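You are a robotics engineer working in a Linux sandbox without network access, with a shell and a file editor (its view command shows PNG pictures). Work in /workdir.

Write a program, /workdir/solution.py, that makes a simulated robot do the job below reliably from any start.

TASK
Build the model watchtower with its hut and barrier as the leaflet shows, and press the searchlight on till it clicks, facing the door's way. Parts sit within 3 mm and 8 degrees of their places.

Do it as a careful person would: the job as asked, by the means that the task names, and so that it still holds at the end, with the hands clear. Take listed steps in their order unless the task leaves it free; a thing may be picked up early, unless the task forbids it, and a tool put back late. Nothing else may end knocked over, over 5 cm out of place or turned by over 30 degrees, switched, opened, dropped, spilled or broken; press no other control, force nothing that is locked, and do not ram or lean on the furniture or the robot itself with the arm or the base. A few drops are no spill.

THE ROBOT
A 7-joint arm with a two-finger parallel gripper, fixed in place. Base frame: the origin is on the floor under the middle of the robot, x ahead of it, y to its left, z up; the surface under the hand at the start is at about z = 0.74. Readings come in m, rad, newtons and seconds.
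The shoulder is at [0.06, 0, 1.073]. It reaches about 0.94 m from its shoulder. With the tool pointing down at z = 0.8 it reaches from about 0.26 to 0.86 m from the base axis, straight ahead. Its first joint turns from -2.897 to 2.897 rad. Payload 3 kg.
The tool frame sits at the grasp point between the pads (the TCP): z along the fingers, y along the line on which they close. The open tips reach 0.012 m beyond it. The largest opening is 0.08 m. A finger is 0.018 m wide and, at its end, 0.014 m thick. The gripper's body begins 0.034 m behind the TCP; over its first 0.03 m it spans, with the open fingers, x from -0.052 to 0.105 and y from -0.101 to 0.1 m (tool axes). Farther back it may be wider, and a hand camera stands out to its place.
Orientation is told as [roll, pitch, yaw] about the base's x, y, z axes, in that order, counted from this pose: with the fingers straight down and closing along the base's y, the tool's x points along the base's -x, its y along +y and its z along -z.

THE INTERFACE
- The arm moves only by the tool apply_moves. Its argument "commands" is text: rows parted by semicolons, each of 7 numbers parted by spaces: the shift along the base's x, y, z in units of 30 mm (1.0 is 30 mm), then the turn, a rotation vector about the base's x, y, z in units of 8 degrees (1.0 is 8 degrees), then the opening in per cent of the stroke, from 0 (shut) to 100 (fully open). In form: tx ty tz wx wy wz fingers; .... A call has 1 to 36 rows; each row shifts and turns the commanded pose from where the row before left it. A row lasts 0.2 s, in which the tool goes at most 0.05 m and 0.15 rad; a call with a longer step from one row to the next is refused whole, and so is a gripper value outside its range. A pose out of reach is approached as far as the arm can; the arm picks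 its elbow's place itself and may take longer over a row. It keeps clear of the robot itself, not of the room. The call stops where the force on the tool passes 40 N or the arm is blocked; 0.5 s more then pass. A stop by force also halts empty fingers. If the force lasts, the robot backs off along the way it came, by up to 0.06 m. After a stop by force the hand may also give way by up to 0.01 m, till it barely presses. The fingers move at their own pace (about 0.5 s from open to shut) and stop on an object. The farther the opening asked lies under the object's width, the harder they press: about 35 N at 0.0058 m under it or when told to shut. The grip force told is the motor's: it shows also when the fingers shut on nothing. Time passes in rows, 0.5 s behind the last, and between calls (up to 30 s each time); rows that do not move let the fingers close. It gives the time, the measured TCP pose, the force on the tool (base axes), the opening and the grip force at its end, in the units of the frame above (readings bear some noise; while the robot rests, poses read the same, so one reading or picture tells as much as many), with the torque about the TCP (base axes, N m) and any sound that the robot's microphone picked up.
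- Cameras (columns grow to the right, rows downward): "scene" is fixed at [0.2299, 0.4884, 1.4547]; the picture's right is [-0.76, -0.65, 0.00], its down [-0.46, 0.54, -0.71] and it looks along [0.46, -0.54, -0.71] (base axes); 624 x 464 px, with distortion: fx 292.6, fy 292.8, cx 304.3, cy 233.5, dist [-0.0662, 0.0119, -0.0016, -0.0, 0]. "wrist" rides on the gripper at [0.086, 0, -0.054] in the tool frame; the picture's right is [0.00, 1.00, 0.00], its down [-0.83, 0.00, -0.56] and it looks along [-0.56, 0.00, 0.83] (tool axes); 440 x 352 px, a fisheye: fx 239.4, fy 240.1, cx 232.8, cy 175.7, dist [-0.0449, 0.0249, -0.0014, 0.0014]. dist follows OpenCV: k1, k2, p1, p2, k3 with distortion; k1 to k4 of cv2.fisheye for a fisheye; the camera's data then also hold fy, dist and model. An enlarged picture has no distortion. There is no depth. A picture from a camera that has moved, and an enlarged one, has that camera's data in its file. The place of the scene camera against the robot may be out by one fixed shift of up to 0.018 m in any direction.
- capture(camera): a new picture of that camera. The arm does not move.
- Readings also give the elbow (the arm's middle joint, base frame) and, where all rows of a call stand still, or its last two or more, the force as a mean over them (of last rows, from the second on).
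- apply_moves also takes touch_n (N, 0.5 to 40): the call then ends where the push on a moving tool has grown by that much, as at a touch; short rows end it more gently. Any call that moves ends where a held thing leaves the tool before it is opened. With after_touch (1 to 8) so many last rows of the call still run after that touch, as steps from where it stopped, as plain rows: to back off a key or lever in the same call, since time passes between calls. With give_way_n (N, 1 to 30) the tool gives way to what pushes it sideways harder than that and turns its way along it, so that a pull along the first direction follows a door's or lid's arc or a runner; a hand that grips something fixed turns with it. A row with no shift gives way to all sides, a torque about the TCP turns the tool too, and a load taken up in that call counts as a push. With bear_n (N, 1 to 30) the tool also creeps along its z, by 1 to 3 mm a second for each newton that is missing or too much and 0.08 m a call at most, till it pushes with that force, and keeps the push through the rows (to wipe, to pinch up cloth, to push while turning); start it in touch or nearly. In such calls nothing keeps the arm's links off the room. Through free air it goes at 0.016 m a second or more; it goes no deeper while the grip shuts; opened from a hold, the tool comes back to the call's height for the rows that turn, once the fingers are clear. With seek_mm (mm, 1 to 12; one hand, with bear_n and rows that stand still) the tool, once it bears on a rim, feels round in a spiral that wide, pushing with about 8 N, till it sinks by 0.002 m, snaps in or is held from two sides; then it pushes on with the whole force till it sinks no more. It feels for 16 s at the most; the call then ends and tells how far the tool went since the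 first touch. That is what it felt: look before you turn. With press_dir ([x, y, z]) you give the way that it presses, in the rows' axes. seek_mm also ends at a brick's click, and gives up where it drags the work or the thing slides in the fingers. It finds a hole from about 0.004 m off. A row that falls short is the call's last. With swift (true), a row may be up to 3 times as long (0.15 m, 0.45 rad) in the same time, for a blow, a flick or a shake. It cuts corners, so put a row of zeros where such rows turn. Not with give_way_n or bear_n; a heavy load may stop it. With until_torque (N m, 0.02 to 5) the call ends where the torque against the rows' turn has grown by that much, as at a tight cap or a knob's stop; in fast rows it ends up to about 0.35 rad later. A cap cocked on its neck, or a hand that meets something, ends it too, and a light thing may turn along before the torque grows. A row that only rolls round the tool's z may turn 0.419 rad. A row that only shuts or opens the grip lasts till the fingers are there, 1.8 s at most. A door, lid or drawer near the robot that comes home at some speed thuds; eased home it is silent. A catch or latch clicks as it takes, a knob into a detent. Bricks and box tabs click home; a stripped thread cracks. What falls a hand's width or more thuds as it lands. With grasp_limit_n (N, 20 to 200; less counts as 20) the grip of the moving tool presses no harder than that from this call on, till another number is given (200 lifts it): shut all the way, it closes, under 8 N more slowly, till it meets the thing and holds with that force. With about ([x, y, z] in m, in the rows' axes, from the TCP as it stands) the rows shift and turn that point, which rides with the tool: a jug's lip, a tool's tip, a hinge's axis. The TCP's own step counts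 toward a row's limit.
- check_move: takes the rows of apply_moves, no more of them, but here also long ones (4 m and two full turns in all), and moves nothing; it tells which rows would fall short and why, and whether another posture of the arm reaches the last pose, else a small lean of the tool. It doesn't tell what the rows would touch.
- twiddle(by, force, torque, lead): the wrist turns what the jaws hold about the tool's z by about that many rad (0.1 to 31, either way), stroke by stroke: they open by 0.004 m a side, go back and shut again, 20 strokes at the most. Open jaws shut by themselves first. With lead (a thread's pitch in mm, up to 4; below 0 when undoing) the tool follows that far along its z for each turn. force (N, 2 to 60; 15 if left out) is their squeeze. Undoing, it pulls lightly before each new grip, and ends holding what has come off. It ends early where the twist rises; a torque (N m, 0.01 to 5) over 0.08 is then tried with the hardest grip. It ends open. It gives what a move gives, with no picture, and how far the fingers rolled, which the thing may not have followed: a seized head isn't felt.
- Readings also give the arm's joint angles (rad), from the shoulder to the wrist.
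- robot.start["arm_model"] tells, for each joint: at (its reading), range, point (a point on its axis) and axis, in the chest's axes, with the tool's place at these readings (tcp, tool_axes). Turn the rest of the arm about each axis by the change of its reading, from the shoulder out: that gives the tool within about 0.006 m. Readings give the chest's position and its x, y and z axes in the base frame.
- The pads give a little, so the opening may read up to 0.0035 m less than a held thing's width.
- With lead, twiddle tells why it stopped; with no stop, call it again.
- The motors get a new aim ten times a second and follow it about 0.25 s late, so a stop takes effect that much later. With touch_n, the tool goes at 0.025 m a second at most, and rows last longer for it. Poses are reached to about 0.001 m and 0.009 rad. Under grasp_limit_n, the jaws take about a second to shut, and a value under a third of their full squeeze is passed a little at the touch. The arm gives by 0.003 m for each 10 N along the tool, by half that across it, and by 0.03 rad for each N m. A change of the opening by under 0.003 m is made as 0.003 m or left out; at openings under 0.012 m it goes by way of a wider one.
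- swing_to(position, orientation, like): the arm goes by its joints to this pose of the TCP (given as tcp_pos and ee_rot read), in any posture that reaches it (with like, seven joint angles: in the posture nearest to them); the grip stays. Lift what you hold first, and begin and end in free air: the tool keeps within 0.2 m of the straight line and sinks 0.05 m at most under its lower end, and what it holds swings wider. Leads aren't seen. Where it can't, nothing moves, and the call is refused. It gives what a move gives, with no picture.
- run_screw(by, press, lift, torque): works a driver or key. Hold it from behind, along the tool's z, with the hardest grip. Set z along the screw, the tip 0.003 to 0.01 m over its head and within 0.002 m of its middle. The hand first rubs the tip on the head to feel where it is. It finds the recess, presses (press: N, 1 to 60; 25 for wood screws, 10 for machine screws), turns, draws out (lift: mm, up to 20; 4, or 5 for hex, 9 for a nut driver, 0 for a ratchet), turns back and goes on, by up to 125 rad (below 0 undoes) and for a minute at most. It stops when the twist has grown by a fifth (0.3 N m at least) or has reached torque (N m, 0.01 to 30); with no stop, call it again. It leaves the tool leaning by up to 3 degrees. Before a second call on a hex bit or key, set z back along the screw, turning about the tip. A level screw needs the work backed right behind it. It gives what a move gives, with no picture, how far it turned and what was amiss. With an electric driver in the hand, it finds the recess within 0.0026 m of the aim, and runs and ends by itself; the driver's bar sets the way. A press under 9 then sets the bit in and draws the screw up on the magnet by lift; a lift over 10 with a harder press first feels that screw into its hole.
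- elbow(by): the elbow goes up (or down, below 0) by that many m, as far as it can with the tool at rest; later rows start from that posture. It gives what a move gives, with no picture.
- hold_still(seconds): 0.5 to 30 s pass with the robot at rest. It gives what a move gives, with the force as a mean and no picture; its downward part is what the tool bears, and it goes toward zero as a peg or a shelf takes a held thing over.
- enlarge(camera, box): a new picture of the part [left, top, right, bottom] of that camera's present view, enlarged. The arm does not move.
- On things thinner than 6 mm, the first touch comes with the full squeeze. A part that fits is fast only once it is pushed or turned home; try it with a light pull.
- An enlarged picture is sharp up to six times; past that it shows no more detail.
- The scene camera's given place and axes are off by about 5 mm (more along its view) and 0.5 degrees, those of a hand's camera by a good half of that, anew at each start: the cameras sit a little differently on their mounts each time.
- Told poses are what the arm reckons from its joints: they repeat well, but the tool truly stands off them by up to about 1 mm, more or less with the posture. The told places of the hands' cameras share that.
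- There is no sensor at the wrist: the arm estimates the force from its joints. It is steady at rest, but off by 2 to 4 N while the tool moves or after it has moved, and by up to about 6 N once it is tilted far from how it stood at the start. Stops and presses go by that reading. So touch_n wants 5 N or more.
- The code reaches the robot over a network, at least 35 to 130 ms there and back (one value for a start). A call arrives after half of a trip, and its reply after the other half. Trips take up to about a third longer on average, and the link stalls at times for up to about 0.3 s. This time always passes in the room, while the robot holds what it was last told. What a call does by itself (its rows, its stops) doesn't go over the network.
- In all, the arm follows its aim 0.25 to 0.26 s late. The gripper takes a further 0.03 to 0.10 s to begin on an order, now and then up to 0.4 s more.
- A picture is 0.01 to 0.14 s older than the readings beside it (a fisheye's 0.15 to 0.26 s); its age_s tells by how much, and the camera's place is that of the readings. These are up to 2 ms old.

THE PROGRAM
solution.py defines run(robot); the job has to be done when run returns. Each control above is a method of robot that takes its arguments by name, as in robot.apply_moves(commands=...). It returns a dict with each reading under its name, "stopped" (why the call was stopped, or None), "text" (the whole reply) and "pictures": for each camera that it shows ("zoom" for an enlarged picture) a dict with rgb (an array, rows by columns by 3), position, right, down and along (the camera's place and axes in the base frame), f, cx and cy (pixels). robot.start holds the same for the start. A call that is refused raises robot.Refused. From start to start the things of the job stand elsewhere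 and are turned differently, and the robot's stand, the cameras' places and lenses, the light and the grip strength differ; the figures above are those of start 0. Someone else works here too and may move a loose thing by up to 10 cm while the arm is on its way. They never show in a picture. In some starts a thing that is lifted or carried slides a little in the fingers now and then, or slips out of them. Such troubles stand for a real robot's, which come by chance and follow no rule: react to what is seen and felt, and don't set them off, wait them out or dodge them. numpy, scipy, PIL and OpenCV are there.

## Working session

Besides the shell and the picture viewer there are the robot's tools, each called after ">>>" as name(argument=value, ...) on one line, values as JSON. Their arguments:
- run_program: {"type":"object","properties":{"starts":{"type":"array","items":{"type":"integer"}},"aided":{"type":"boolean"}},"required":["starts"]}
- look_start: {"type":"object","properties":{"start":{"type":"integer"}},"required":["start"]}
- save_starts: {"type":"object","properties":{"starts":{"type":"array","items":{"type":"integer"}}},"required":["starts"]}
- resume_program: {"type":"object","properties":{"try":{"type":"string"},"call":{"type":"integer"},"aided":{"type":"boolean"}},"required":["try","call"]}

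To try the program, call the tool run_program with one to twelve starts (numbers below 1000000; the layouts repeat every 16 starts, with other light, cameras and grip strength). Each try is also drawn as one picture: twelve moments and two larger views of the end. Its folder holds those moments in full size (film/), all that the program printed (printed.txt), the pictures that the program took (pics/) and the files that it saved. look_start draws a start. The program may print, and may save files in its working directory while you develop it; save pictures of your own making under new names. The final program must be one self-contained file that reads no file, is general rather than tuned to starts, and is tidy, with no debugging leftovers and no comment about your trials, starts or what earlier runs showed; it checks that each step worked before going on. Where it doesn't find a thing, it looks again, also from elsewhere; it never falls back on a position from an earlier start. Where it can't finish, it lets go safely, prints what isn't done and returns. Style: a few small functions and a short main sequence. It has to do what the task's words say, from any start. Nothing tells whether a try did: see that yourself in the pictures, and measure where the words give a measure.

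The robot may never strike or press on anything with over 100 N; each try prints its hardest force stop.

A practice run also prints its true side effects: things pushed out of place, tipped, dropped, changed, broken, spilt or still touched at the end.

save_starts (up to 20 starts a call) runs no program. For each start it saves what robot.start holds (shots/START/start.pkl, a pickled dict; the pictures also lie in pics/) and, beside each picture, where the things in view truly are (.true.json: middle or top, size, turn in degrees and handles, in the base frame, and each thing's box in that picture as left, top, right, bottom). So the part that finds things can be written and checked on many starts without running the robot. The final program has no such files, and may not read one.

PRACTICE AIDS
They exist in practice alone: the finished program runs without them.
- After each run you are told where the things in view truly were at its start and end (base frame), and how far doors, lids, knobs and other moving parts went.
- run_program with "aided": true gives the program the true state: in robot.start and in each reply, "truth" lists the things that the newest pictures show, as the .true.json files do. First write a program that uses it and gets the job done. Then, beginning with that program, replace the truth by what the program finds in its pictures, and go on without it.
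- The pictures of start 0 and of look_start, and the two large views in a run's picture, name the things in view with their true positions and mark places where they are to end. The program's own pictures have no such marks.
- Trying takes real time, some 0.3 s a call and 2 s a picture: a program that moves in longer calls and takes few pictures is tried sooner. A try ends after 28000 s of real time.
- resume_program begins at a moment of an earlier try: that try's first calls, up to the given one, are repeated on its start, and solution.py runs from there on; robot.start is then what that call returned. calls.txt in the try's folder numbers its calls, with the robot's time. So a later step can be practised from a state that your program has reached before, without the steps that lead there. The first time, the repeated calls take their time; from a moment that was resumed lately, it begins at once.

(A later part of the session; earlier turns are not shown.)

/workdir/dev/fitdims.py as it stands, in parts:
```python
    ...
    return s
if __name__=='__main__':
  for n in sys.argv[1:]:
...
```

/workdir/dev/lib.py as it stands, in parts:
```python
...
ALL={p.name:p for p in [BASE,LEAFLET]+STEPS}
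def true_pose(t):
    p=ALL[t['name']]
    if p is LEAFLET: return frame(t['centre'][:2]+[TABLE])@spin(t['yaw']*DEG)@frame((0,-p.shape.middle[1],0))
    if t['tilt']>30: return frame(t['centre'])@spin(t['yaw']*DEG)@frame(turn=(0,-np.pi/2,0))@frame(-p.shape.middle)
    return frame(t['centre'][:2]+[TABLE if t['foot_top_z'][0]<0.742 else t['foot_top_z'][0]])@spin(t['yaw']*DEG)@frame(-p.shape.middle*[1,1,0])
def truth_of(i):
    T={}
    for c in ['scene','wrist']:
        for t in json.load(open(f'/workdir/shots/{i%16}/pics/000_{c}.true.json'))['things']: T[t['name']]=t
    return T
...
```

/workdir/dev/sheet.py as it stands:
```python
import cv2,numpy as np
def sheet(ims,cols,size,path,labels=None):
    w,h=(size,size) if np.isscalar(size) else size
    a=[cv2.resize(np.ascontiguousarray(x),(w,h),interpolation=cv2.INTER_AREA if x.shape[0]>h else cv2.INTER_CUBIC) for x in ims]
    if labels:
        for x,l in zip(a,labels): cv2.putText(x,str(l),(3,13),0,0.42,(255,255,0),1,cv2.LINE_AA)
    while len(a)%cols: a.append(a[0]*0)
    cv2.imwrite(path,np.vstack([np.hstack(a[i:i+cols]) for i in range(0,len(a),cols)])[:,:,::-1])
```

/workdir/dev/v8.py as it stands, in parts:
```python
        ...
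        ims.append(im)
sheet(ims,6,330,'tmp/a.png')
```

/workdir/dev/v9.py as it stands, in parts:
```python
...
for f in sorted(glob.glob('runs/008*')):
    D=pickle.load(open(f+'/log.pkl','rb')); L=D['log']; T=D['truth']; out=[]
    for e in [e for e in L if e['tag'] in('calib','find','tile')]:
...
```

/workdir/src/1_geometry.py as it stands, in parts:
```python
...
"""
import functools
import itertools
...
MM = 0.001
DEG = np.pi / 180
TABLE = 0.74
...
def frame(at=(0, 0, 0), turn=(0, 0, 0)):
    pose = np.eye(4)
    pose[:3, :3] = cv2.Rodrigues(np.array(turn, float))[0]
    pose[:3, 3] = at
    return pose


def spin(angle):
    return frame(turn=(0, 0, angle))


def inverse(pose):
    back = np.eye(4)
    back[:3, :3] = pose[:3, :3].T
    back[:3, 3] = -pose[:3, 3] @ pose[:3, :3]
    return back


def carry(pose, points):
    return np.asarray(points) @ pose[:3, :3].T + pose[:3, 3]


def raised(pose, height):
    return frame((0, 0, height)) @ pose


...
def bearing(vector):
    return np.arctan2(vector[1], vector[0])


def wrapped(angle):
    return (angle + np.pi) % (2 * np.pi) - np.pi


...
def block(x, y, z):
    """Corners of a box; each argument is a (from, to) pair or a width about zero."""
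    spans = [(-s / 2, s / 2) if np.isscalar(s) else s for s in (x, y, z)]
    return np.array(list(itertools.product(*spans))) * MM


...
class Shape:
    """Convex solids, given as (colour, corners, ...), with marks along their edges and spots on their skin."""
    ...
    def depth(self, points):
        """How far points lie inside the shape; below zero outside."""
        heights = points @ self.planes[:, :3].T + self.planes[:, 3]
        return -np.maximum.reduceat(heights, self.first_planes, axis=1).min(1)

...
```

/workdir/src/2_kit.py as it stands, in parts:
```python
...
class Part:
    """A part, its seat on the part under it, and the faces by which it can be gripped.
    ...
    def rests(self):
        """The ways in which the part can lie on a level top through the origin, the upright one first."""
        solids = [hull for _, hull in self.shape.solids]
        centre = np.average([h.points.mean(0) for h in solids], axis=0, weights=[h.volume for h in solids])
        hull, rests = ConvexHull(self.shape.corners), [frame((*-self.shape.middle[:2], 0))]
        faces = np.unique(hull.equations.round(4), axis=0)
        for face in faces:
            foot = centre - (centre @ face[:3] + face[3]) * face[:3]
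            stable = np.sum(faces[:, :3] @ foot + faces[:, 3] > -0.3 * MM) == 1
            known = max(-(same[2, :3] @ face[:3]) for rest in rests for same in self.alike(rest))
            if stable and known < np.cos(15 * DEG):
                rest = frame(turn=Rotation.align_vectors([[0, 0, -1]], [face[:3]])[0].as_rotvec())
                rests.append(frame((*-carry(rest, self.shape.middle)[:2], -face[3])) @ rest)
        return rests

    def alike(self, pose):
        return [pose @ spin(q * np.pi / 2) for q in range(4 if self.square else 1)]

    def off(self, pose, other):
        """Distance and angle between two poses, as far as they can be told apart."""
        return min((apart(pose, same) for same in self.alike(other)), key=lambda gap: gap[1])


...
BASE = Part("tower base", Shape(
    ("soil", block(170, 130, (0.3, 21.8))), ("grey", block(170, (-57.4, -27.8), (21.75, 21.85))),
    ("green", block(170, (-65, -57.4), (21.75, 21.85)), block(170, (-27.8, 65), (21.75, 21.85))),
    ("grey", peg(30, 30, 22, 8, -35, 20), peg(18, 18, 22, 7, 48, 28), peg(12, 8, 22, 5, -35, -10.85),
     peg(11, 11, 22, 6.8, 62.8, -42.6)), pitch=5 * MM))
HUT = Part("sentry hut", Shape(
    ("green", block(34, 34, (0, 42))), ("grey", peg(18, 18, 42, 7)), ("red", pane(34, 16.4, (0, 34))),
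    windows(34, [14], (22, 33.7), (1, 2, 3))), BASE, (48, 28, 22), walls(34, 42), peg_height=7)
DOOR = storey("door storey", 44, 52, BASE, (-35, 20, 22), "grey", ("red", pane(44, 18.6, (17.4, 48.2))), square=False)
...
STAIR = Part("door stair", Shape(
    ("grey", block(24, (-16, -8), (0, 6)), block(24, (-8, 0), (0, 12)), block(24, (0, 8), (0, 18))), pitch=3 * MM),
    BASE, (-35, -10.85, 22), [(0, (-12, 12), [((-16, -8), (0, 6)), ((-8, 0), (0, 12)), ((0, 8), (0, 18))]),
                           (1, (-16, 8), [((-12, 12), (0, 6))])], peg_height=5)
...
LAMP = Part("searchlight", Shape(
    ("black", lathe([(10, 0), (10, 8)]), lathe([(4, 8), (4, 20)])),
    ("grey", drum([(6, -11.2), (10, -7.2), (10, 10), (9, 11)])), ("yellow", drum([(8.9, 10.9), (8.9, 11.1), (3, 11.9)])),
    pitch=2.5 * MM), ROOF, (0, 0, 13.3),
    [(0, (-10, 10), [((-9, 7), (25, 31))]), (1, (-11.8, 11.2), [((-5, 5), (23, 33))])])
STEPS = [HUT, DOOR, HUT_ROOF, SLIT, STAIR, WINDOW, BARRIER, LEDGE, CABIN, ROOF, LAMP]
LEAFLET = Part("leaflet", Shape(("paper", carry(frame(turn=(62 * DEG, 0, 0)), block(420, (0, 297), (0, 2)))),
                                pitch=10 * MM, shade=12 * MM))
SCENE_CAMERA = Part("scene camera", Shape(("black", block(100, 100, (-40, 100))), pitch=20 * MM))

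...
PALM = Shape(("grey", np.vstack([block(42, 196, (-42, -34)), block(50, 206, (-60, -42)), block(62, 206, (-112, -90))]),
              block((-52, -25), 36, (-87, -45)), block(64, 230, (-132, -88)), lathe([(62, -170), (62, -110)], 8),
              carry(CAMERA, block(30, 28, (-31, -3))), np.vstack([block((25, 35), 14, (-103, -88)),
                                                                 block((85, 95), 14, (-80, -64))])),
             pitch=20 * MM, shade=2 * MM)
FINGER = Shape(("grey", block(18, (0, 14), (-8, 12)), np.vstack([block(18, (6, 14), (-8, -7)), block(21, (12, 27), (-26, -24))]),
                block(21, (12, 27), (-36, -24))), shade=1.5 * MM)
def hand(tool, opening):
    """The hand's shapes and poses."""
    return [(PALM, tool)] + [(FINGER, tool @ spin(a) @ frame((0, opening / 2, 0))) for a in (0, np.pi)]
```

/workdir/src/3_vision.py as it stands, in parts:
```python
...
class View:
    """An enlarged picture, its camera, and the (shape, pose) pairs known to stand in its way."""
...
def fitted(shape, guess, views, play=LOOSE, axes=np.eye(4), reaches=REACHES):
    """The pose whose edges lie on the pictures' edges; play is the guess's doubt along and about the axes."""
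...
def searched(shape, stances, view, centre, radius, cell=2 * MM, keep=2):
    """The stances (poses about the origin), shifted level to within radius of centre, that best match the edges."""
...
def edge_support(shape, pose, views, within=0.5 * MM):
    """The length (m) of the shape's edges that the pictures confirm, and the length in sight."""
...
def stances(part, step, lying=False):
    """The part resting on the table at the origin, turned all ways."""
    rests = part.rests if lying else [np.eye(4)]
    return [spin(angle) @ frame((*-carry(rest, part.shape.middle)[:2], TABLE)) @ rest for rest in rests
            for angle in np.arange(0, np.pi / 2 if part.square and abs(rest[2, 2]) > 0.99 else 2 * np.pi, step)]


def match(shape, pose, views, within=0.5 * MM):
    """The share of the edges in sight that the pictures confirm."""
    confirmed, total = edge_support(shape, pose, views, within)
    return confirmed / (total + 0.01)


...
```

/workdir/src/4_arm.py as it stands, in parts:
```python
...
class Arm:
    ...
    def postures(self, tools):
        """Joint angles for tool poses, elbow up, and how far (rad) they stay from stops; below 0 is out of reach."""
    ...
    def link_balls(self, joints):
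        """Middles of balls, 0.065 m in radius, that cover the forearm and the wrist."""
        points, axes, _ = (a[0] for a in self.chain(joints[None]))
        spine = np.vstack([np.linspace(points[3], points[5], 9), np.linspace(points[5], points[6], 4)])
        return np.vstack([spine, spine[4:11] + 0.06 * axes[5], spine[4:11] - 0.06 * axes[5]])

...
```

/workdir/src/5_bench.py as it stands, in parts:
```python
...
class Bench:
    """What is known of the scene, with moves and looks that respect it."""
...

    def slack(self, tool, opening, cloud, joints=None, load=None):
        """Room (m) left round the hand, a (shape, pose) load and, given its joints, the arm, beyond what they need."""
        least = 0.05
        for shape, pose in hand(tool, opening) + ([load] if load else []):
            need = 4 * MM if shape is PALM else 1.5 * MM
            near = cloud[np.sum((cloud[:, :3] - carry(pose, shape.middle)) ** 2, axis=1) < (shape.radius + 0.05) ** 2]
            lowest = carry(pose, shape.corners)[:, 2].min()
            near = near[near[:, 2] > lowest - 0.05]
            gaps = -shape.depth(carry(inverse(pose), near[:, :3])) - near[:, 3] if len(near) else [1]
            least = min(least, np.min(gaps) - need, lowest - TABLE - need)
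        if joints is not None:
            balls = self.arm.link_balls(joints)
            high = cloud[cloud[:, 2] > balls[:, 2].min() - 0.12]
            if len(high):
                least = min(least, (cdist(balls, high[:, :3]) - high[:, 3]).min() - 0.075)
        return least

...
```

```bash
cd /workdir && python - <<'E'
s=open('src/2_kit.py').read()
a=s.index('        hull, rests = ConvexHull'); b=s.index('    def alike(self')
s=s[:a]+'''        rests = [frame((*-self.shape.middle[:2], 0))]
        for face in np.unique(ConvexHull(self.shape.corners).equations.round(4), axis=0):
            rest = frame(turn=Rotation.align_vectors([[0, 0, -1]], [face[:3]])[0].as_rotvec())
            rest = frame((*-carry(rest, self.shape.middle)[:2], -face[3])) @ rest
            corners, (*above, height) = carry(rest, self.shape.corners), carry(rest, centre)
            rim = ConvexHull(corners[corners[:, 2] < 0.3 * MM, :2]).equations
            known = max(same[2, :3] @ rest[2, :3] for other in rests for same in self.alike(other))
            if (rim @ [*above, 1]).max() < -0.2 * height and known < np.cos(15 * DEG):
                rests.append(rest)
        return rests

'''+s[b:]
open('src/2_kit.py','w').write(s)
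E
python - <<'E'
import sys; sys.path.insert(0,'/workdir/dev')
from lib import *
np.set_printoptions(suppress=True,linewidth=200)
for p in STEPS: print(p.name,len(p.rests),[tuple(r[2].round(2).tolist()[:3])+(round(float(r[2,3])*1000,1),) for r in p.rests])
E
cat > dev/v10.py <<'E'
from lib import *
np.set_printoptions(suppress=True,linewidth=200)
out=[]
for f in sys.argv[1:]:
    D=pickle.load(open(f+'/log.pkl','rb')); L=D['log']; T=D['truth']
    for n in T:
        E=[e for e in L if e['tag']==n]
        if len(E)<2: continue
        V=[View(e['pic'],D['mount'],hand(e['tool'],0.08)) for e in E]; pt=E[0]['point']; t=time.time()
        res={}
        for p in STEPS:
            S=stances(p,6*DEG) if p is not LAMP else [s for s in stances(p,6*DEG,True) if abs(s[2,0])>.99]
            C=searched(p.shape,S,V[0],pt,0.04,2*MM,3)
            C=[fitted(p.shape,c,V) for c in C]
            C+=[fitted(p.shape,c@frame(p.shape.middle)@spin(q*np.pi/2)@frame(-p.shape.middle),V,reaches=REACHES[3:]) for c in sorted(C,key=lambda c:-match(p.shape,c,V))[:1] for q in (1,2,3) if p in (HUT,DOOR,STAIR)]
            res[p.name]=[(c,edge_support(p.shape,c,V)) for c in C]
        out.append((f,n,res)); 
        ev=lambda s:s[0]-0.5*s[1]
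        rank=sorted([(ev(s),k,s[0]/(s[1]+.01),c) for k,v in res.items() for c,s in v],key=lambda r:-r[0])
        b=rank[0]; tp=true_pose(T[n]); o=[r for r in rank if r[1]!=b[1] or ALL[b[1]].off(r[3],b[3])[1]>.2][0]
        print(f[-2:],n[:8].ljust(8),'OK ' if b[1]==n else 'BAD '+b[1],'%.3f %.2f'%(b[0],b[2]),np.round(np.array(ALL[n].off(b[3],tp))/[MM,DEG],1),'next',o[1][:8],'%.3f %.2f'%(o[0],o[2]),'%.1fs'%(time.time()-t),flush=True)
pickle.dump(out,open('tmp/rec_%s.pkl'%sys.argv[1][-2:],'wb'))
E
export OMP_NUM_THREADS=1 OPENBLAS_NUM_THREADS=1; python dev/v10.py runs/008_start{19,22,23} > tmp/r1.txt & python dev/v10.py runs/008_start{28,29,31} > tmp/r2.txt; wait; cat tmp/r1.txt tmp/r2.txt
```

```text
sentry hut 6 [(0.0, 0.0, 1.0, 0.0), (1.0, 0.0, 0.0, 17.1), (0.01, 1.0, -0.0, 17.1), (0.0, -1.0, 0.0, 17.1), (-0.0, 0.0, -1.0, 49.0), (-1.0, 0.0, 0.0, 17.1)]
door storey 6 [(0.0, 0.0, 1.0, 0.0), (1.0, 0.0, 0.0, 22.0), (0.0, 1.0, 0.0, 22.1), (-0.0, 0.0, -1.0, 60.0), (0.0, -1.0, 0.0, 22.0), (-1.0, 0.0, 0.0, 22.0)]
pointed roof 2 [(0.0, 0.0, 1.0, 0.0), (0.54, 0.0, -0.84, 18.9)]
slit storey 3 [(0.0, 0.0, 1.0, 0.0), (1.0, 0.01, 0.0, 22.1), (-0.0, 0.0, -1.0, 46.0)]
door stair 5 [(0.0, 0.0, 1.0, 0.0), (1.0, 0.0, 0.0, 12.0), (0.0, 0.6, -0.8, 14.4), (0.0, -1.0, 0.0, 8.0), (-1.0, 0.0, 0.0, 12.0)]
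window storey 3 [(0.0, 0.0, 1.0, 0.0), (1.0, 0.0, 0.0, 22.1), (-0.0, 0.0, -1.0, 53.0)]
striped barrier 5 [(0.0, 0.0, 1.0, 0.0), (0.0, 1.0, 0.0, 11.0), (-0.0, 0.0, -1.0, 24.0), (0.0, -1.0, 0.0, 11.0), (-1.0, 0.0, 0.0, 11.0)]
tower ledge 2 [(0.0, 0.0, 1.0, 0.0), (-0.0, 0.0, -1.0, 22.0)]
lookout cabin 3 [(0.0, 0.0, 1.0, 0.0), (1.0, 0.0, 0.0, 27.0), (-0.0, 0.0, -1.0, 44.0)]
railed roof 3 [(0.0, 0.0, 1.0, 0.0), (1.0, 0.0, 0.0, 29.0), (-0.0, 0.0, -1.0, 23.5)]
searchlight 5 [(0.0, 0.0, 1.0, 0.0), (1.0, 0.0, 0.0, 10.0), (0.08, 0.99, 0.08, 9.9), (0.03, -1.0, 0.06, 10.0), (-1.0, 0.0, 0.0, 10.0)]
19 door sto OK  0.372 0.79 [1.4 0.4] next door sto 0.318 0.79 2.3s
19 slit sto OK  0.384 0.82 [1.3 0.8] next door sta -0.010 0.47 2.3s
19 window s OK  0.404 0.84 [0.9 0.5] next door sta -0.053 0.37 2.3s
19 tower le OK  0.355 0.81 [1.2 0.2] next door sta -0.073 0.35 2.5s
19 lookout  OK  0.355 0.69 [1.7 0.2] next door sta -0.078 0.32 2.5s
19 railed r OK  0.481 0.74 [1.2 0.1] next searchli -0.086 0.32 2.3s
19 door sta OK  0.148 0.79 [1.8 0.2] next door sta -0.022 0.45 2.4s
19 sentry h OK  0.143 0.63 [1.4 1.2] next sentry h 0.138 0.63 2.3s
19 pointed  OK  0.174 0.74 [1.5 0.6] next door sta -0.110 0.27 2.2s
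19 striped  OK  0.214 0.75 [1.6 0.3] next striped  -0.037 0.44 2.4s
19 searchli OK  0.190 0.83 [ 30.3 109. ] next searchli 0.006 0.50 2.3s
22 door sto OK  0.410 0.83 [1.4 0.1] next door sto 0.376 0.82 2.4s
22 slit sto OK  0.452 0.86 [1.8 0.1] next door sta -0.026 0.43 2.2s
22 window s OK  0.505 0.88 [1.6 0.1] next door sta -0.011 0.47 2.1s
22 tower le OK  0.465 0.90 [1.7 0.1] next door sta -0.091 0.31 2.1s
22 lookout  OK  0.694 0.87 [2.1 0.6] next door sta -0.065 0.35 2.1s
22 railed r OK  0.516 0.76 [1.6 0.4] next searchli -0.050 0.39 2.2s
22 door sta OK  0.150 0.76 [2.3 0. ] next door sta 0.035 0.56 2.2s
22 sentry h OK  0.372 0.87 [2.5 0.5] next sentry h 0.368 0.88 2.3s
22 pointed  OK  0.188 0.77 [2.3 0.8] next door sta -0.064 0.35 2.2s
22 striped  OK  0.308 0.86 [1.2 0.3] next striped  0.014 0.51 2.2s
22 searchli OK  0.174 0.83 [ 31.7 107.9] next searchli 0.033 0.55 2.4s
23 door sto OK  0.276 0.73 [1.2 0.3] next door sto 0.254 0.71 2.3s
23 slit sto OK  0.474 0.87 [0.8 0.7] next door sta -0.031 0.43 2.3s
23 window s OK  0.473 0.86 [0.9 1. ] next door sta -0.053 0.38 2.3s
23 tower le OK  0.480 0.91 [1.8 0.7] next door sta -0.120 0.23 2.3s
23 lookout  OK  0.733 0.89 [1.4 0.6] next door sta -0.043 0.41 2.4s
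23 railed r OK  0.595 0.78 [1.1 0.6] next door sta -0.119 0.26 2.5s
23 door sta OK  0.140 0.77 [1.1 0.4] next door sta -0.012 0.46 2.4s
23 sentry h OK  0.383 0.91 [1.  0.8] next sentry h 0.353 0.89 2.5s
23 pointed  OK  0.194 0.78 [1.5 0.5] next door sta -0.144 0.16 2.5s
23 striped  OK  0.301 0.85 [0.7 0.7] next striped  0.013 0.51 2.6s
23 searchli OK  0.167 0.81 [ 31.6 107.1] next searchli 0.003 0.50 2.5s
28 door sto OK  0.177 0.64 [2.  0.1] next door sto 0.170 0.64 2.3s
28 slit sto OK  0.489 0.88 [1.3 0.6] next door sta -0.062 0.37 2.4s
28 window s OK  0.379 0.82 [1.2 0.2] next door sta -0.034 0.41 2.3s
28 lookout  OK  0.724 0.89 [1.4 0.1] next door sta -0.104 0.28 2.3s
28 railed r OK  0.733 0.85 [1.4 0.2] next door sta -0.027 0.44 2.4s
28 door sta OK  0.193 0.84 [1.3 0.2] next door sta 0.011 0.51 2.3s
28 sentry h OK  0.382 0.91 [0.8 0.1] next sentry h 0.368 0.91 2.3s
28 pointed  OK  0.148 0.70 [1.4 0.2] next door sta -0.149 0.20 2.3s
28 striped  OK  0.255 0.79 [1.3 0.2] next striped  0.019 0.52 2.3s
28 searchli OK  0.212 0.86 [ 32.2 109.1] next searchli 0.015 0.52 2.5s
29 door sto OK  0.418 0.82 [1.2 0.6] next door sto 0.354 0.81 2.5s
29 slit sto OK  0.445 0.85 [2.2 0.6] next door sta -0.062 0.35 2.5s
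29 window s OK  0.457 0.84 [2.3 0.5] next searchli -0.072 0.35 2.2s
29 tower le OK  0.453 0.89 [1.7 0.1] next door sta -0.089 0.30 2.1s
29 lookout  OK  0.501 0.80 [1.9 0.3] next slit sto -0.065 0.44 2.2s
29 railed r OK  0.420 0.70 [1.7 0.2] next door sta -0.084 0.31 2.2s
29 door sta OK  0.152 0.78 [1.8 0.2] next door sta -0.021 0.45 2.3s
29 sentry h OK  0.385 0.88 [  2. 180.] next sentry h 0.374 0.87 2.3s
29 pointed  OK  0.143 0.69 [1.6 0.2] next door sta -0.050 0.39 2.3s
29 striped  OK  0.184 0.71 [2.1 0.6] next door sta -0.088 0.32 2.2s
29 searchli OK  0.172 0.81 [ 29.6 108.6] next searchli -0.007 0.48 2.4s
31 door sto OK  0.295 0.77 [1.2 0.2] next door sto 0.290 0.75 2.3s
31 slit sto OK  0.451 0.85 [0.9 0.9] next door sta -0.067 0.34 2.4s
31 window s OK  0.456 0.90 [1.6 0.3] next door sta -0.055 0.38 2.5s
31 tower le OK  0.344 0.80 [1.6 0.8] next door sta -0.107 0.25 2.5s
31 lookout  OK  0.413 0.72 [0.6 0.3] next door sta -0.042 0.41 2.5s
31 railed r OK  0.613 0.80 [0.5 0.1] next tower le 0.002 0.50 2.4s
31 door sta OK  0.091 0.67 [1.7 0.2] next door sta -0.053 0.37 2.4s
31 sentry h OK  0.401 0.88 [  1.3 179.3] next sentry h 0.388 0.90 2.4s
31 pointed  OK  0.155 0.71 [1.2 0. ] next door sta -0.124 0.25 2.4s
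31 striped  OK  0.318 0.86 [1.2 0.2] next striped  -0.022 0.47 2.4s
31 searchli OK  0.213 0.88 [ 31.4 109.1] next searchli 0.014 0.52 2.5s
```

```bash
cd /workdir && python - <<'E'
s=open('src/2_kit.py').read()
s=s.replace('''SCENE_CAMERA = Part''','''WALL = Part("wall", Shape(("grey", block(900, (190, 200), (0, 600))), pitch=25 * MM))
SCENE_CAMERA = Part''')
open('src/2_kit.py','w').write(s)
E
cat > src/6_plan.py <<'E'


# ---------------------------------------------------------------- choosing grasps

Grasp = collections.namedtuple("Grasp", "tool span cost family")
Carry = collections.namedtuple("Carry", "grasp goal openings")
PAD = np.array([(x, 0, z) for x in np.linspace(-8, 8, 9) for z in np.linspace(-7, 11, 10)]) * MM
HAND_CORNERS = np.vstack([carry(pose, shape.corners) for shape, pose in hand(np.eye(4), 0.05)])
BACK = 0.06


def backed(tool, distance=BACK):
    return tool @ frame((0, 0, -distance))


def pad_share(tool, axis, rectangles):
    """How much of a pad lies on the faces meant for it."""
    spots = np.delete(carry(tool, PAD), axis, axis=1) / MM
    spans = np.array(rectangles)
    return ((spots[:, None] >= spans[:, :, 0]) & (spots[:, None] <= spans[:, :, 1])).all(2).any(1).mean()


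@functools.cache
def grasps_of(part):
    """Tool poses in the part's axes, all round each closing axis, whose pads sit well and whose palm is clear."""
    found, cloud = [], part.shape.cloud[::2]
    for axis, (low, high), rectangles in part.grips:
        spans = np.array(rectangles) * MM
        grid = [np.arange(-3, 4) * np.ptp(spans[:, 0]) / 7 + (spans[:, 0].min() + spans[:, 0].max()) / 2,
                np.arange(spans[:, 1].min() - 4 * MM, spans[:, 1].max() + 9 * MM, 2 * MM + np.ptp(spans[:, 1]) / 20)]
        places = [np.insert(place, axis, (low + high) / 2 * MM) for place in itertools.product(*grid)]
        for sign, tilt in itertools.product((1, -1), np.arange(-180, 180, 10)):
            facing = spin((axis - 1) * np.pi / 2 + (sign < 0) * np.pi) @ frame(turn=(0, tilt * DEG, 0)) @ DOWN
            tools = [frame(place) @ facing for place in places]
            shares = np.array([pad_share(tool, axis, rectangles) for tool in tools])
            for tool, share in zip(tools, shares / shares.max()):
                if share > 0.5 and PALM.depth(carry(inverse(tool), cloud)).max() < -5 * MM:
                    cost = 3 * (1 - share) + 60 * abs(tool[1 - axis, 3]) + 15 * abs(tool[2, 3] - spans[:, 1].max() * 0.7)
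                    found.append(Grasp(tool, (high - low) * MM, cost, (axis, sign, tilt)))
    return sorted(found, key=lambda grasp: grasp.cost)


def over_table(grasps, pose):
    """The grasps that keep the hand above the table, and not upturned, with the part at this pose."""
    ups = (pose @ np.array([grasp.tool for grasp in grasps]).reshape(-1, 4, 4))[:, 2]
    lowest = (ups[:, :3] @ HAND_CORNERS.T).min(1) + ups[:, 3]
    return list(itertools.compress(grasps, (lowest > TABLE + 1.6 * MM) & (ups[:, 2] < 0.01)))


class Site:
    """A pose of a part, and what it costs to take it or leave it there with each grasp."""

    def __init__(self, bench, part, pose, grasps):
        self.bench, self.pose = bench, pose
        self.cloud = np.vstack([bench.cloud([part]), np.pad(carry(pose, part.shape.cloud), ((0, 0), (0, 1)))])
        self.grasps, self.strain, self.joints = over_table(grasps, pose), {}, {}
        firsts = {grasp.family: pose @ grasp.tool for grasp in self.grasps[::-1]}
        if firsts:
            tools = [near for tool in firsts.values() for near in (tool, raised(backed(tool), 0.02), raised(tool, 0.04))]
            joints, ease = bench.arm.postures(tools)
            for (family, tool), q, least in zip(firsts.items(), joints[::3], ease.reshape(-1, 3).min(1)):
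                if least > 0.03:
                    self.strain[family] = 1.5 * np.arccos(-tool[2, 2]) ** 2 + 8 * max(0, 0.25 - least)
                    self.joints[family] = q
        self.grasps = [grasp for grasp in self.grasps if grasp.family in self.strain]

    def squeeze(self, grasp):
        """The cost of cramped room round the hand, and the opening to use; the cost is infinite without room."""
        tool, best = self.pose @ grasp.tool, (np.inf, None)
        for more, cost in ((16 * MM, 0), (10 * MM, 0.5), (6 * MM, 2)):
            room = self.bench.slack(tool, grasp.span + more, self.cloud, self.joints[grasp.family], tips=2 * MM)
            for near in (backed(tool, BACK / 3), backed(tool, BACK * 2 / 3), backed(tool), raised(tool, 0.02)):
                if room > 0:
                    room = min(room, self.bench.slack(near, grasp.span + more, self.cloud, tips=2 * MM))
            if room > 0:
                best = min(best, (cost + 2 * max(0, 1 - room / (5 * MM)), grasp.span + more))
            if best[0] < cost + 0.5 or room < -6 * MM:
                break
        return best


def best_carry(source, targets):
    """The cheapest grasp that serves both at the source and at one of the targets."""
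    usable, offers = set(map(id, source.grasps)), []
    for target in targets:
        for grasp in target.grasps:
            if id(grasp) in usable:
                swing = np.abs(source.joints[grasp.family] - target.joints[grasp.family]).max()
                offers.append((grasp.cost + source.strain[grasp.family] + target.strain[grasp.family] + 0.1 * swing, grasp, target))
    least, best = np.inf, None
    for cost, grasp, target in sorted(offers, key=lambda offer: offer[0]):
        if cost >= least:
            break
        there, leaving = target.squeeze(grasp)
        if cost + there < least:
            here, taking = source.squeeze(grasp)
            if cost + there + here < least:
                least, best = cost + there + here, Carry(grasp, target.pose, (taking, leaving))
    return least, best
E
python - <<'E'
s=open('/workdir/src/1_geometry.py').read()
s=s.replace('import functools','import collections\nimport functools')
open('/workdir/src/1_geometry.py','w').write(s)
s=open('/workdir/src/5_bench.py').read()
s=s.replace('''joints=None, load=None):
        """Room (m) left round the hand, a (shape, pose) load and, given its joints, the arm, beyond what they need."""''','''joints=None, load=None, tips=0):
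        """Room (m) left round the hand, a (shape, pose) load and, given its joints, the arm, beyond what they need."""''')
s=s.replace('''            least = min(least, np.min(gaps) - need, lowest - TABLE - need)
''','''            room = min(np.min(gaps), lowest - TABLE) - need
            least = min(least, room * (4 if shape is FINGER and room > 0 else 1))
''')
s=s.replace(", load=None, tips=0):",", load=None):")
open('/workdir/src/5_bench.py','w').write(s)
s=open('/workdir/src/6_plan.py').read()
s=s.replace(", tips=2 * MM","")
open('/workdir/src/6_plan.py','w').write(s)
E
cat > dev/fake.py <<'E'
from lib import *
LEAF={}
def fake_bench(i,seed=0):
    class R: start=pickle.load(open(f'/workdir/shots/{i}/start.pkl','rb'))
    b=Bench(R); T=truth_of(i); rng=np.random.default_rng(seed)
    for n,t in T.items():
        if n in ALL:
            if n=='searchlight': b.poses[LAMP]=frame(t['centre'][:2]+[TABLE])@spin(rng.uniform(0,6.28))@LAMP.rests[rng.choice([1,4])]
            elif n=='leaflet': b.poses[LEAFLET]=b.poses[WALL]=true_pose(t)@frame((0,-.025,0))
            else: b.poses[ALL[n]]=true_pose(t)
    if LEAFLET not in b.poses: print('no leaflet',i)
    return b
E
cat > dev/p1.py <<'E'
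from fake import *
t=time.time(); print({p.name:len(grasps_of(p)) for p in STEPS},time.time()-t)
for i in map(int,sys.argv[1:]):
    b=fake_bench(i); out=[]; t=time.time()
    for p in STEPS:
        seat=b.poses[p.under]@p.seat
        if p in b.poses:
            src=Site(b,p,b.poses[p],grasps_of(p)); tg=[Site(b,p,q,grasps_of(p)) for q in p.alike(seat)]
            c,plan=best_carry(src,tg)
            if plan: out.append('%s %.1f/%d'%(p.name.split()[0][:4],c,plan.grasp.family[2]))
            else: out.append('%s NONE(src %s tgt %s)'%(p.name.upper(),best_carry(src,[src])[1] is not None,any(best_carry(x,[x])[1] for x in tg)))
        b.poses[p]=seat
    B=b.poses[BASE]; print(i,'r%.2f rel%d'%(np.hypot(*B[:2,3]),wrapped(bearing(B[:,0])-bearing(B[:,3]))/DEG),' '.join(out),'%.0fs'%(time.time()-t),flush=True)
E
export OMP_NUM_THREADS=1 OPENBLAS_NUM_THREADS=1; timeout 550 python dev/p1.py 0 1 2 3 4 5 6 7 > tmp/r1.txt & timeout 550 python dev/p1.py 8 9 10 11 12 13 14 15 > tmp/r2.txt; wait; cat tmp/r1.txt tmp/r2.txt
```

```text
{'sentry hut': 6350, 'door storey': 5320, 'pointed roof': 5870, 'slit storey': 5472, 'door stair': 5336, 'window storey': 5272, 'striped barrier': 5026, 'tower ledge': 4516, 'lookout cabin': 4872, 'railed roof': 4320, 'searchlight': 6276} 14.874512195587158
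no leaflet 0
0 r0.73 rel-113 sent 0.2/0 door 4.4/-10 poin 1.7/0 SLIT STOREY NONE(src False tgt True) DOOR STAIR NONE(src True tgt False) wind 2.3/0 stri 2.5/30 towe 1.5/10 LOOKOUT CABIN NONE(src False tgt True) rail 1.3/0 SEARCHLIGHT NONE(src False tgt True) 61s
no leaflet 1
1 r0.64 rel117 SENTRY HUT NONE(src False tgt True) door 2.3/0 poin 1.4/0 slit 0.1/0 DOOR STAIR NONE(src True tgt False) wind 2.4/0 stri 2.5/30 towe 0.6/0 look 0.1/0 rail 1.8/10 SEARCHLIGHT NONE(src True tgt True) 55s
no leaflet 2
2 r0.70 rel-97 sent 1.1/0 DOOR STOREY NONE(src True tgt True) poin 1.4/0 slit 0.3/-10 DOOR STAIR NONE(src True tgt False) wind 2.7/0 stri 2.8/40 towe 1.5/-10 look 0.1/0 RAILED ROOF NONE(src False tgt True) SEARCHLIGHT NONE(src False tgt True) 67s
no leaflet 3
3 r0.66 rel-102 sent 0.1/0 door 2.1/0 poin 1.4/0 slit 0.1/0 DOOR STAIR NONE(src True tgt False) wind 2.4/0 stri 2.6/30 towe 1.9/20 look 0.2/10 rail 1.5/0 sear 7.6/90 51s
no leaflet 4
4 r0.65 rel-105 sent 1.9/20 door 2.7/0 poin 1.4/0 slit 0.1/0 DOOR STAIR NONE(src True tgt False) wind 2.4/0 STRIPED BARRIER NONE(src True tgt True) TOWER LEDGE NONE(src False tgt True) look 0.1/0 rail 1.5/-10 SEARCHLIGHT NONE(src True tgt True) 75s
no leaflet 5
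5 r0.63 rel-40 sent 2.2/30 door 2.3/0 poin 2.2/0 slit 0.4/10 DOOR STAIR NONE(src True tgt False) wind 2.5/0 stri 2.5/30 towe 1.5/10 look 0.1/0 rail 1.6/10 SEARCHLIGHT NONE(src False tgt True) 66s
no leaflet 6
6 r0.69 rel64 sent 0.1/0 door 2.2/0 poin 1.4/0 slit 0.1/0 DOOR STAIR NONE(src False tgt False) wind 2.3/0 stri 3.9/20 towe 0.6/0 LOOKOUT CABIN NONE(src False tgt True) rail 1.3/0 SEARCHLIGHT NONE(src False tgt True) 44s
no leaflet 7
7 r0.52 rel-46 sent 0.5/0 door 3.5/10 poin 1.4/0 slit 0.2/0 DOOR STAIR NONE(src True tgt False) wind 2.3/0 stri 2.5/-30 towe 1.5/10 look 0.1/0 rail 2.0/20 SEARCHLIGHT NONE(src False tgt True) 43s
{'sentry hut': 6350, 'door storey': 5320, 'pointed roof': 5870, 'slit storey': 5472, 'door stair': 5336, 'window storey': 5272, 'striped barrier': 5026, 'tower ledge': 4516, 'lookout cabin': 4872, 'railed roof': 4320, 'searchlight': 6276} 15.138682126998901
no leaflet 8
8 r0.64 rel-17 sent 0.2/0 door 5.0/10 poin 1.4/0 slit 0.1/0 DOOR STAIR NONE(src True tgt False) wind 2.4/0 stri 2.5/-30 towe 0.6/0 look 0.2/10 RAILED ROOF NONE(src False tgt True) sear 7.8/90 70s
no leaflet 9
9 r0.54 rel172 sent 2.0/-20 door 4.7/10 poin 2.3/0 slit 0.0/0 DOOR STAIR NONE(src False tgt False) wind 2.5/0 stri 3.1/40 towe 0.6/0 look 0.1/0 rail 1.9/-20 SEARCHLIGHT NONE(src True tgt True) 68s
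no leaflet 10
10 r0.64 rel-22 sent 1.1/10 door 2.1/0 POINTED ROOF NONE(src False tgt True) slit 0.0/0 DOOR STAIR NONE(src True tgt False) wind 2.3/0 STRIPED BARRIER NONE(src True tgt True) towe 1.6/10 look 0.2/0 rail 1.6/-10 sear 7.1/90 56s
no leaflet 11
11 r0.75 rel-104 sent 0.1/0 door 2.3/0 poin 2.5/0 slit 0.1/0 DOOR STAIR NONE(src True tgt False) wind 2.4/0 stri 2.5/30 towe 0.6/0 LOOKOUT CABIN NONE(src False tgt True) rail 1.3/0 SEARCHLIGHT NONE(src True tgt True) 88s
no leaflet 12
12 r0.58 rel-90 sent 0.4/0 door 4.0/10 poin 2.0/0 slit 0.5/-10 DOOR STAIR NONE(src True tgt False) wind 2.4/0 STRIPED BARRIER NONE(src True tgt True) towe 1.8/20 look 0.2/-10 rail 1.3/0 sear 8.4/90 67s
no leaflet 13
13 r0.71 rel-105 sent 0.5/0 door 2.2/0 poin 3.6/10 slit 0.1/0 DOOR STAIR NONE(src True tgt False) wind 2.5/0 stri 2.6/30 towe 0.6/0 look 1.2/-20 RAILED ROOF NONE(src False tgt True) SEARCHLIGHT NONE(src True tgt True) 59s
no leaflet 14
14 r0.71 rel12 sent 0.1/0 door 3.1/0 poin 1.4/0 slit 0.4/-10 DOOR STAIR NONE(src True tgt False) wind 2.3/0 STRIPED BARRIER NONE(src True tgt False) towe 0.6/0 look 0.2/10 rail 1.5/10 SEARCHLIGHT NONE(src False tgt True) 49s
no leaflet 15
15 r0.75 rel-122 sent 0.4/0 door 2.3/0 poin 2.5/10 slit 2.1/-10 DOOR STAIR NONE(src False tgt False) wind 3.8/10 STRIPED BARRIER NONE(src True tgt True) towe 1.9/20 look 0.1/0 rail 1.4/0 SEARCHLIGHT NONE(src True tgt True) 55s
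```

```bash
cd /workdir && cat > dev/p2.py <<'E'
from fake import *
np.set_printoptions(suppress=True,linewidth=200,precision=3)
import matplotlib; matplotlib.use('Agg')
E
python -c "import matplotlib" ; cat > dev/p2.py <<'E'
from fake import *
ims=[]
for i in range(16):
    b=fake_bench(i); im=np.full((480,480,3),40,np.uint8); c=b.poses[BASE][:2,3]
    px=lambda p:((np.array(p)[...,:2]-c)@np.array([[0,-1],[-1,0]])*640+240).astype(np.int32)
    for r in (.4,.5,.6,.7,.8,.86,.9): cv2.circle(im,tuple(px([0,0]).tolist()),int(r*640),(80,80,80) if r!=.86 else (160,80,80),1)
    for p,q in b.poses.items():
        if p is SCENE_CAMERA: continue
        cv2.fillConvexPoly(im,cv2.convexHull(px(carry(q,p.shape.corners))),(0,110,0) if p is BASE else (170,170,170))
        if p in (BASE,HUT,DOOR,STAIR): cv2.line(im,tuple(px(q[:,3]).tolist()),tuple(px(carry(q,[0,-.03 if p is not BASE else -.08,0])).tolist()),(255,0,0),2)
        if p is not BASE: cv2.putText(im,p.name.split()[-1 if p in(HUT,STAIR,LEDGE,CABIN,BARRIER) else 0][:3],tuple((px(q[:,3])+[-12,4]).tolist()),0,.45,(255,255,0),1,cv2.LINE_AA)
    ims.append(im)
sheet(ims,4,480,'tmp/a.png',list(range(16)))
E
python dev/p2.py >/dev/null
```

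```text
Traceback (most recent call last):
  File "<string>", line 1, in <module>
    import matplotlib
ModuleNotFoundError: No module named 'matplotlib'
```

View /workdir/tmp/a.png

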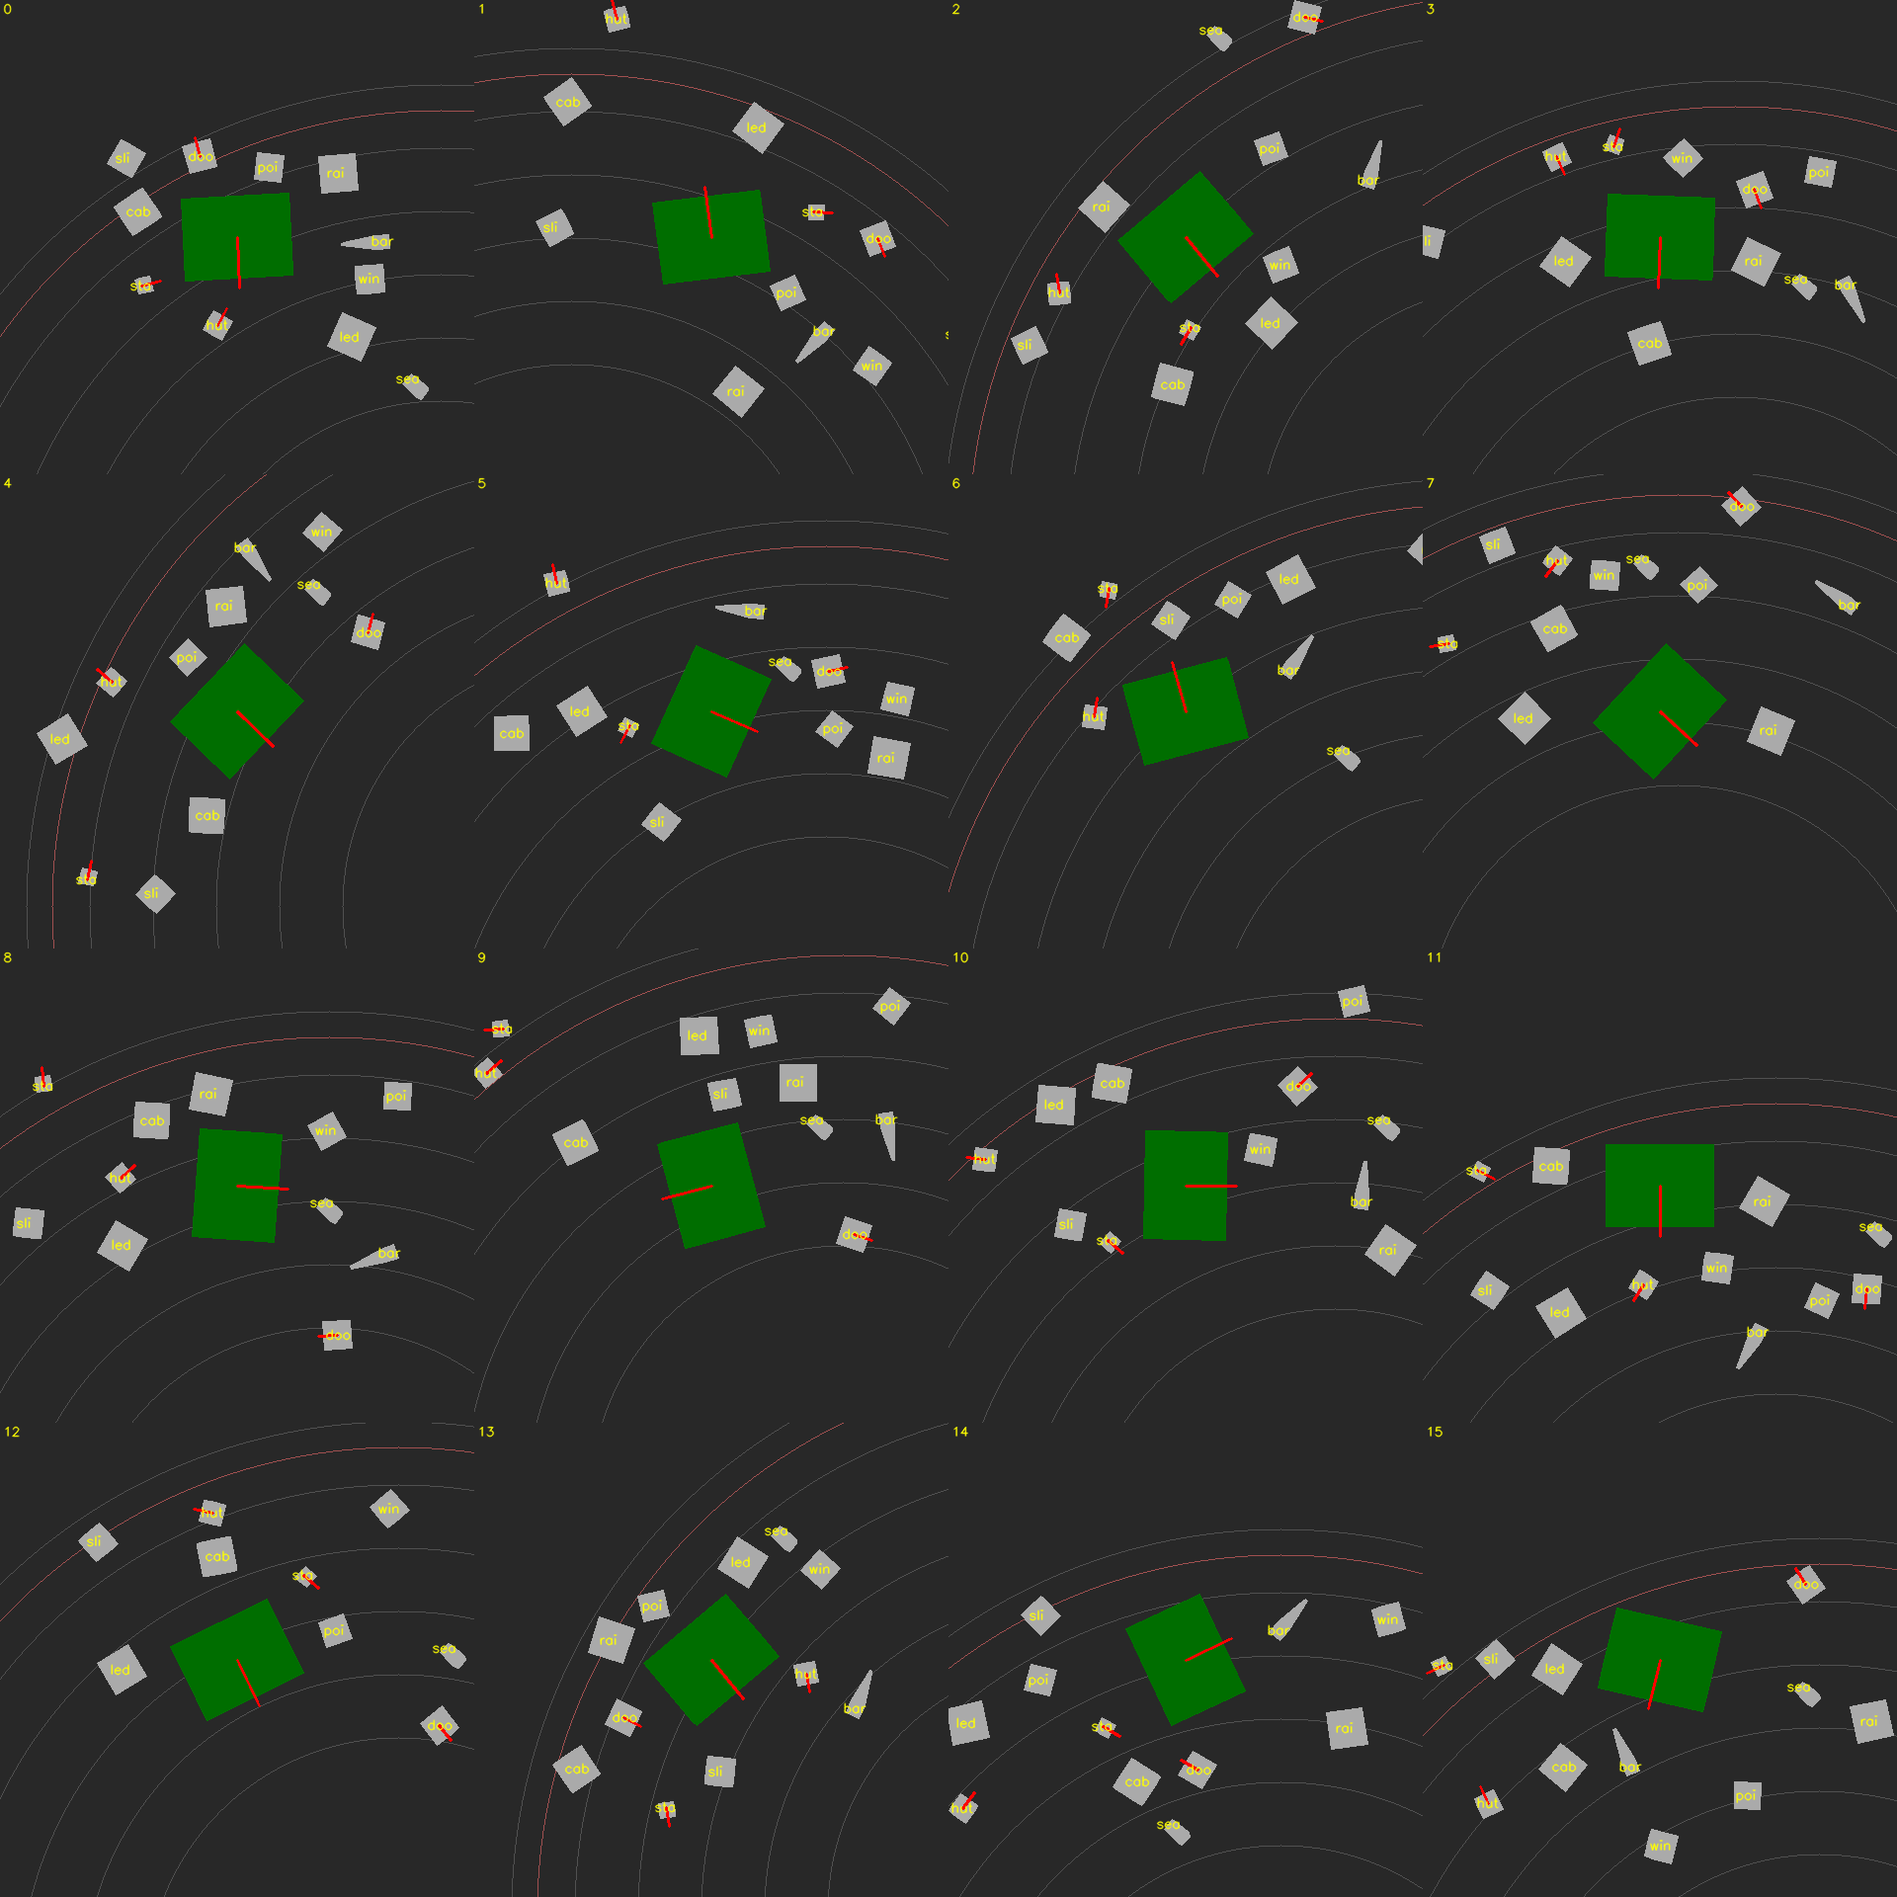

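```bash
cd /workdir && cat > dev/p3.py <<'E'
from fake import *
np.set_printoptions(suppress=True,linewidth=200,precision=3)
def upto(i,part):
    b=fake_bench(i)
    for p in STEPS[:STEPS.index(part)]: b.poses[p]=b.poses[p.under]@p.seat
    return b
def why(b,p,pose):
    G=over_table(grasps_of(p),pose); s=Site(b,p,pose,grasps_of(p)); best={}
    for g in G:
        if g.family not in s.joints: continue
        tool=pose@g.tool; r=[]
        for sh,q in hand(tool,g.span+6*MM):
            r.append(min((-sh.depth(carry(inverse(q),s.cloud[:,:3]))-s.cloud[:,3]).min(),carry(q,sh.corners)[:,2].min()-TABLE)-(4*MM if sh is PALM else 1.5*MM))
        r.append((cdist(b.arm.link_balls(s.joints[g.family]),s.cloud[:,:3])-s.cloud[:,3]).min()-.075)
        if g.family not in best or min(r)>min(best[g.family][0]): best[g.family]=(r,g.tool[:3,3])
    print(len(G),'families over table',len({g.family for g in G}),'ik',len(s.joints))
    for f in sorted(best,key=lambda f:-min(best[f][0]))[:8]: print(tuple(map(int,f)),(np.array(best[f][0])/MM).round(1),(best[f][1]/MM).round(1))
if __name__=='__main__':
    b=upto(3,STAIR); why(b,STAIR,b.poses[BASE]@STAIR.seat)
    b=upto(1,HUT); why(b,HUT,b.poses[HUT]); print(b.arm.limits.T, b.arm.points)
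    for r in (.84,.86,.9,.94,.96):
        print(r,[ b.arm.postures([frame((r,0,.77))@frame(turn=(0,-t*DEG,0))@DOWN])[1].round(2)[0] for t in range(0,70,10)])
    b=upto(14,BARRIER); why(b,BARRIER,b.poses[BASE]@BARRIER.seat)
E
python dev/p3.py
```

```text
no leaflet 3
1617 families over table 46 ik 34
(0, 1, 50) [14.2 -0.3  0.2  0.8] [ 0.  -7.4 16.3]
(0, 1, 40) [13.2 -0.3 -0.4 -1.3] [ 0.  -7.4 16.3]
(0, 1, 60) [ -2.3  -5.5  -5.4 -10.3] [ 0.  -0.6  7.6]
(1, -1, 60) [ -6.5  -7.5  -7.8 -14.1] [ 0.  -4.   5.2]
(1, -1, 50) [-12.1  -7.1  -8.1 -18.9] [ 0.  -4.   5.2]
(0, 1, 70) [-18.7  -4.9  -4.9 -22.1] [ 0.  -0.6 13.4]
(1, -1, 40) [-17.9  -7.1  -7.9 -30.8] [ 0.  -4.   5.2]
(1, -1, -40) [-18.   -5.3  -7.8 -35.3] [ 0.  -4.   7.5]
no leaflet 1
1544 families over table 48 ik 0
[[-2.862 -1.728 -2.862  0.105 -2.862 -0.576 -3.648]
 [ 2.862  1.728  2.862  3.037  2.862  3.124  2.077]] [[ 0.06  -0.     1.073]
 [ 0.06  -0.     1.073]
 [-0.12   0.083  1.319]
 [-0.065  0.05   1.371]
 [ 0.268 -0.121  1.251]
 [ 0.268 -0.121  1.251]
 [ 0.347 -0.16   1.144]]
0.84 [np.float64(0.25), np.float64(0.51), np.float64(0.22), np.float64(-0.06), np.float64(-0.32), np.float64(-0.56), np.float64(-0.78)]
0.86 [np.float64(-0.12), np.float64(0.37), np.float64(0.28), np.float64(-0.0), np.float64(-0.26), np.float64(-0.5), np.float64(-0.72)]
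0.9 [np.float64(-1.0), np.float64(-1.0), np.float64(0.23), np.float64(0.14), np.float64(-0.13), np.float64(-0.37), np.float64(-0.58)]
0.94 [np.float64(-1.0), np.float64(-1.0), np.float64(-1.0), np.float64(-0.23), np.float64(0.06), np.float64(-0.18), np.float64(-0.36)]
0.96 [np.float64(-1.0), np.float64(-1.0), np.float64(-1.0), np.float64(-1.0), np.float64(-1.0), np.float64(-1.0), np.float64(-1.0)]
no leaflet 14
1704 families over table 49 ik 28
(0, 1, 10) [11.3 -2.5 -2.5 -1.3] [ 0.  -9.4 12. ]
(0, -1, -10) [11.9 -2.5 -2.5 -1.6] [ 0.  -9.4 12. ]
(0, 1, 20) [21.2 -0.5 -2.6 13.4] [ 0.  -9.4 15.2]
(0, -1, -20) [21.2 -2.6 -0.5 13.4] [ 0.  -9.4 15.2]
(0, 1, 30) [21.6 -1.  -2.7 12.1] [ 0.  -9.4 15.2]
(0, -1, -30) [21.6 -2.7 -1.  12.1] [ 0.  -9.4 15.2]
(0, -1, -40) [ 3.4 -2.3 -2.9 11.3] [ 0.  -9.4 12. ]
(0, 1, 40) [19.8 -2.9 -2.3 11.3] [ 0.  -9.4 12. ]
```

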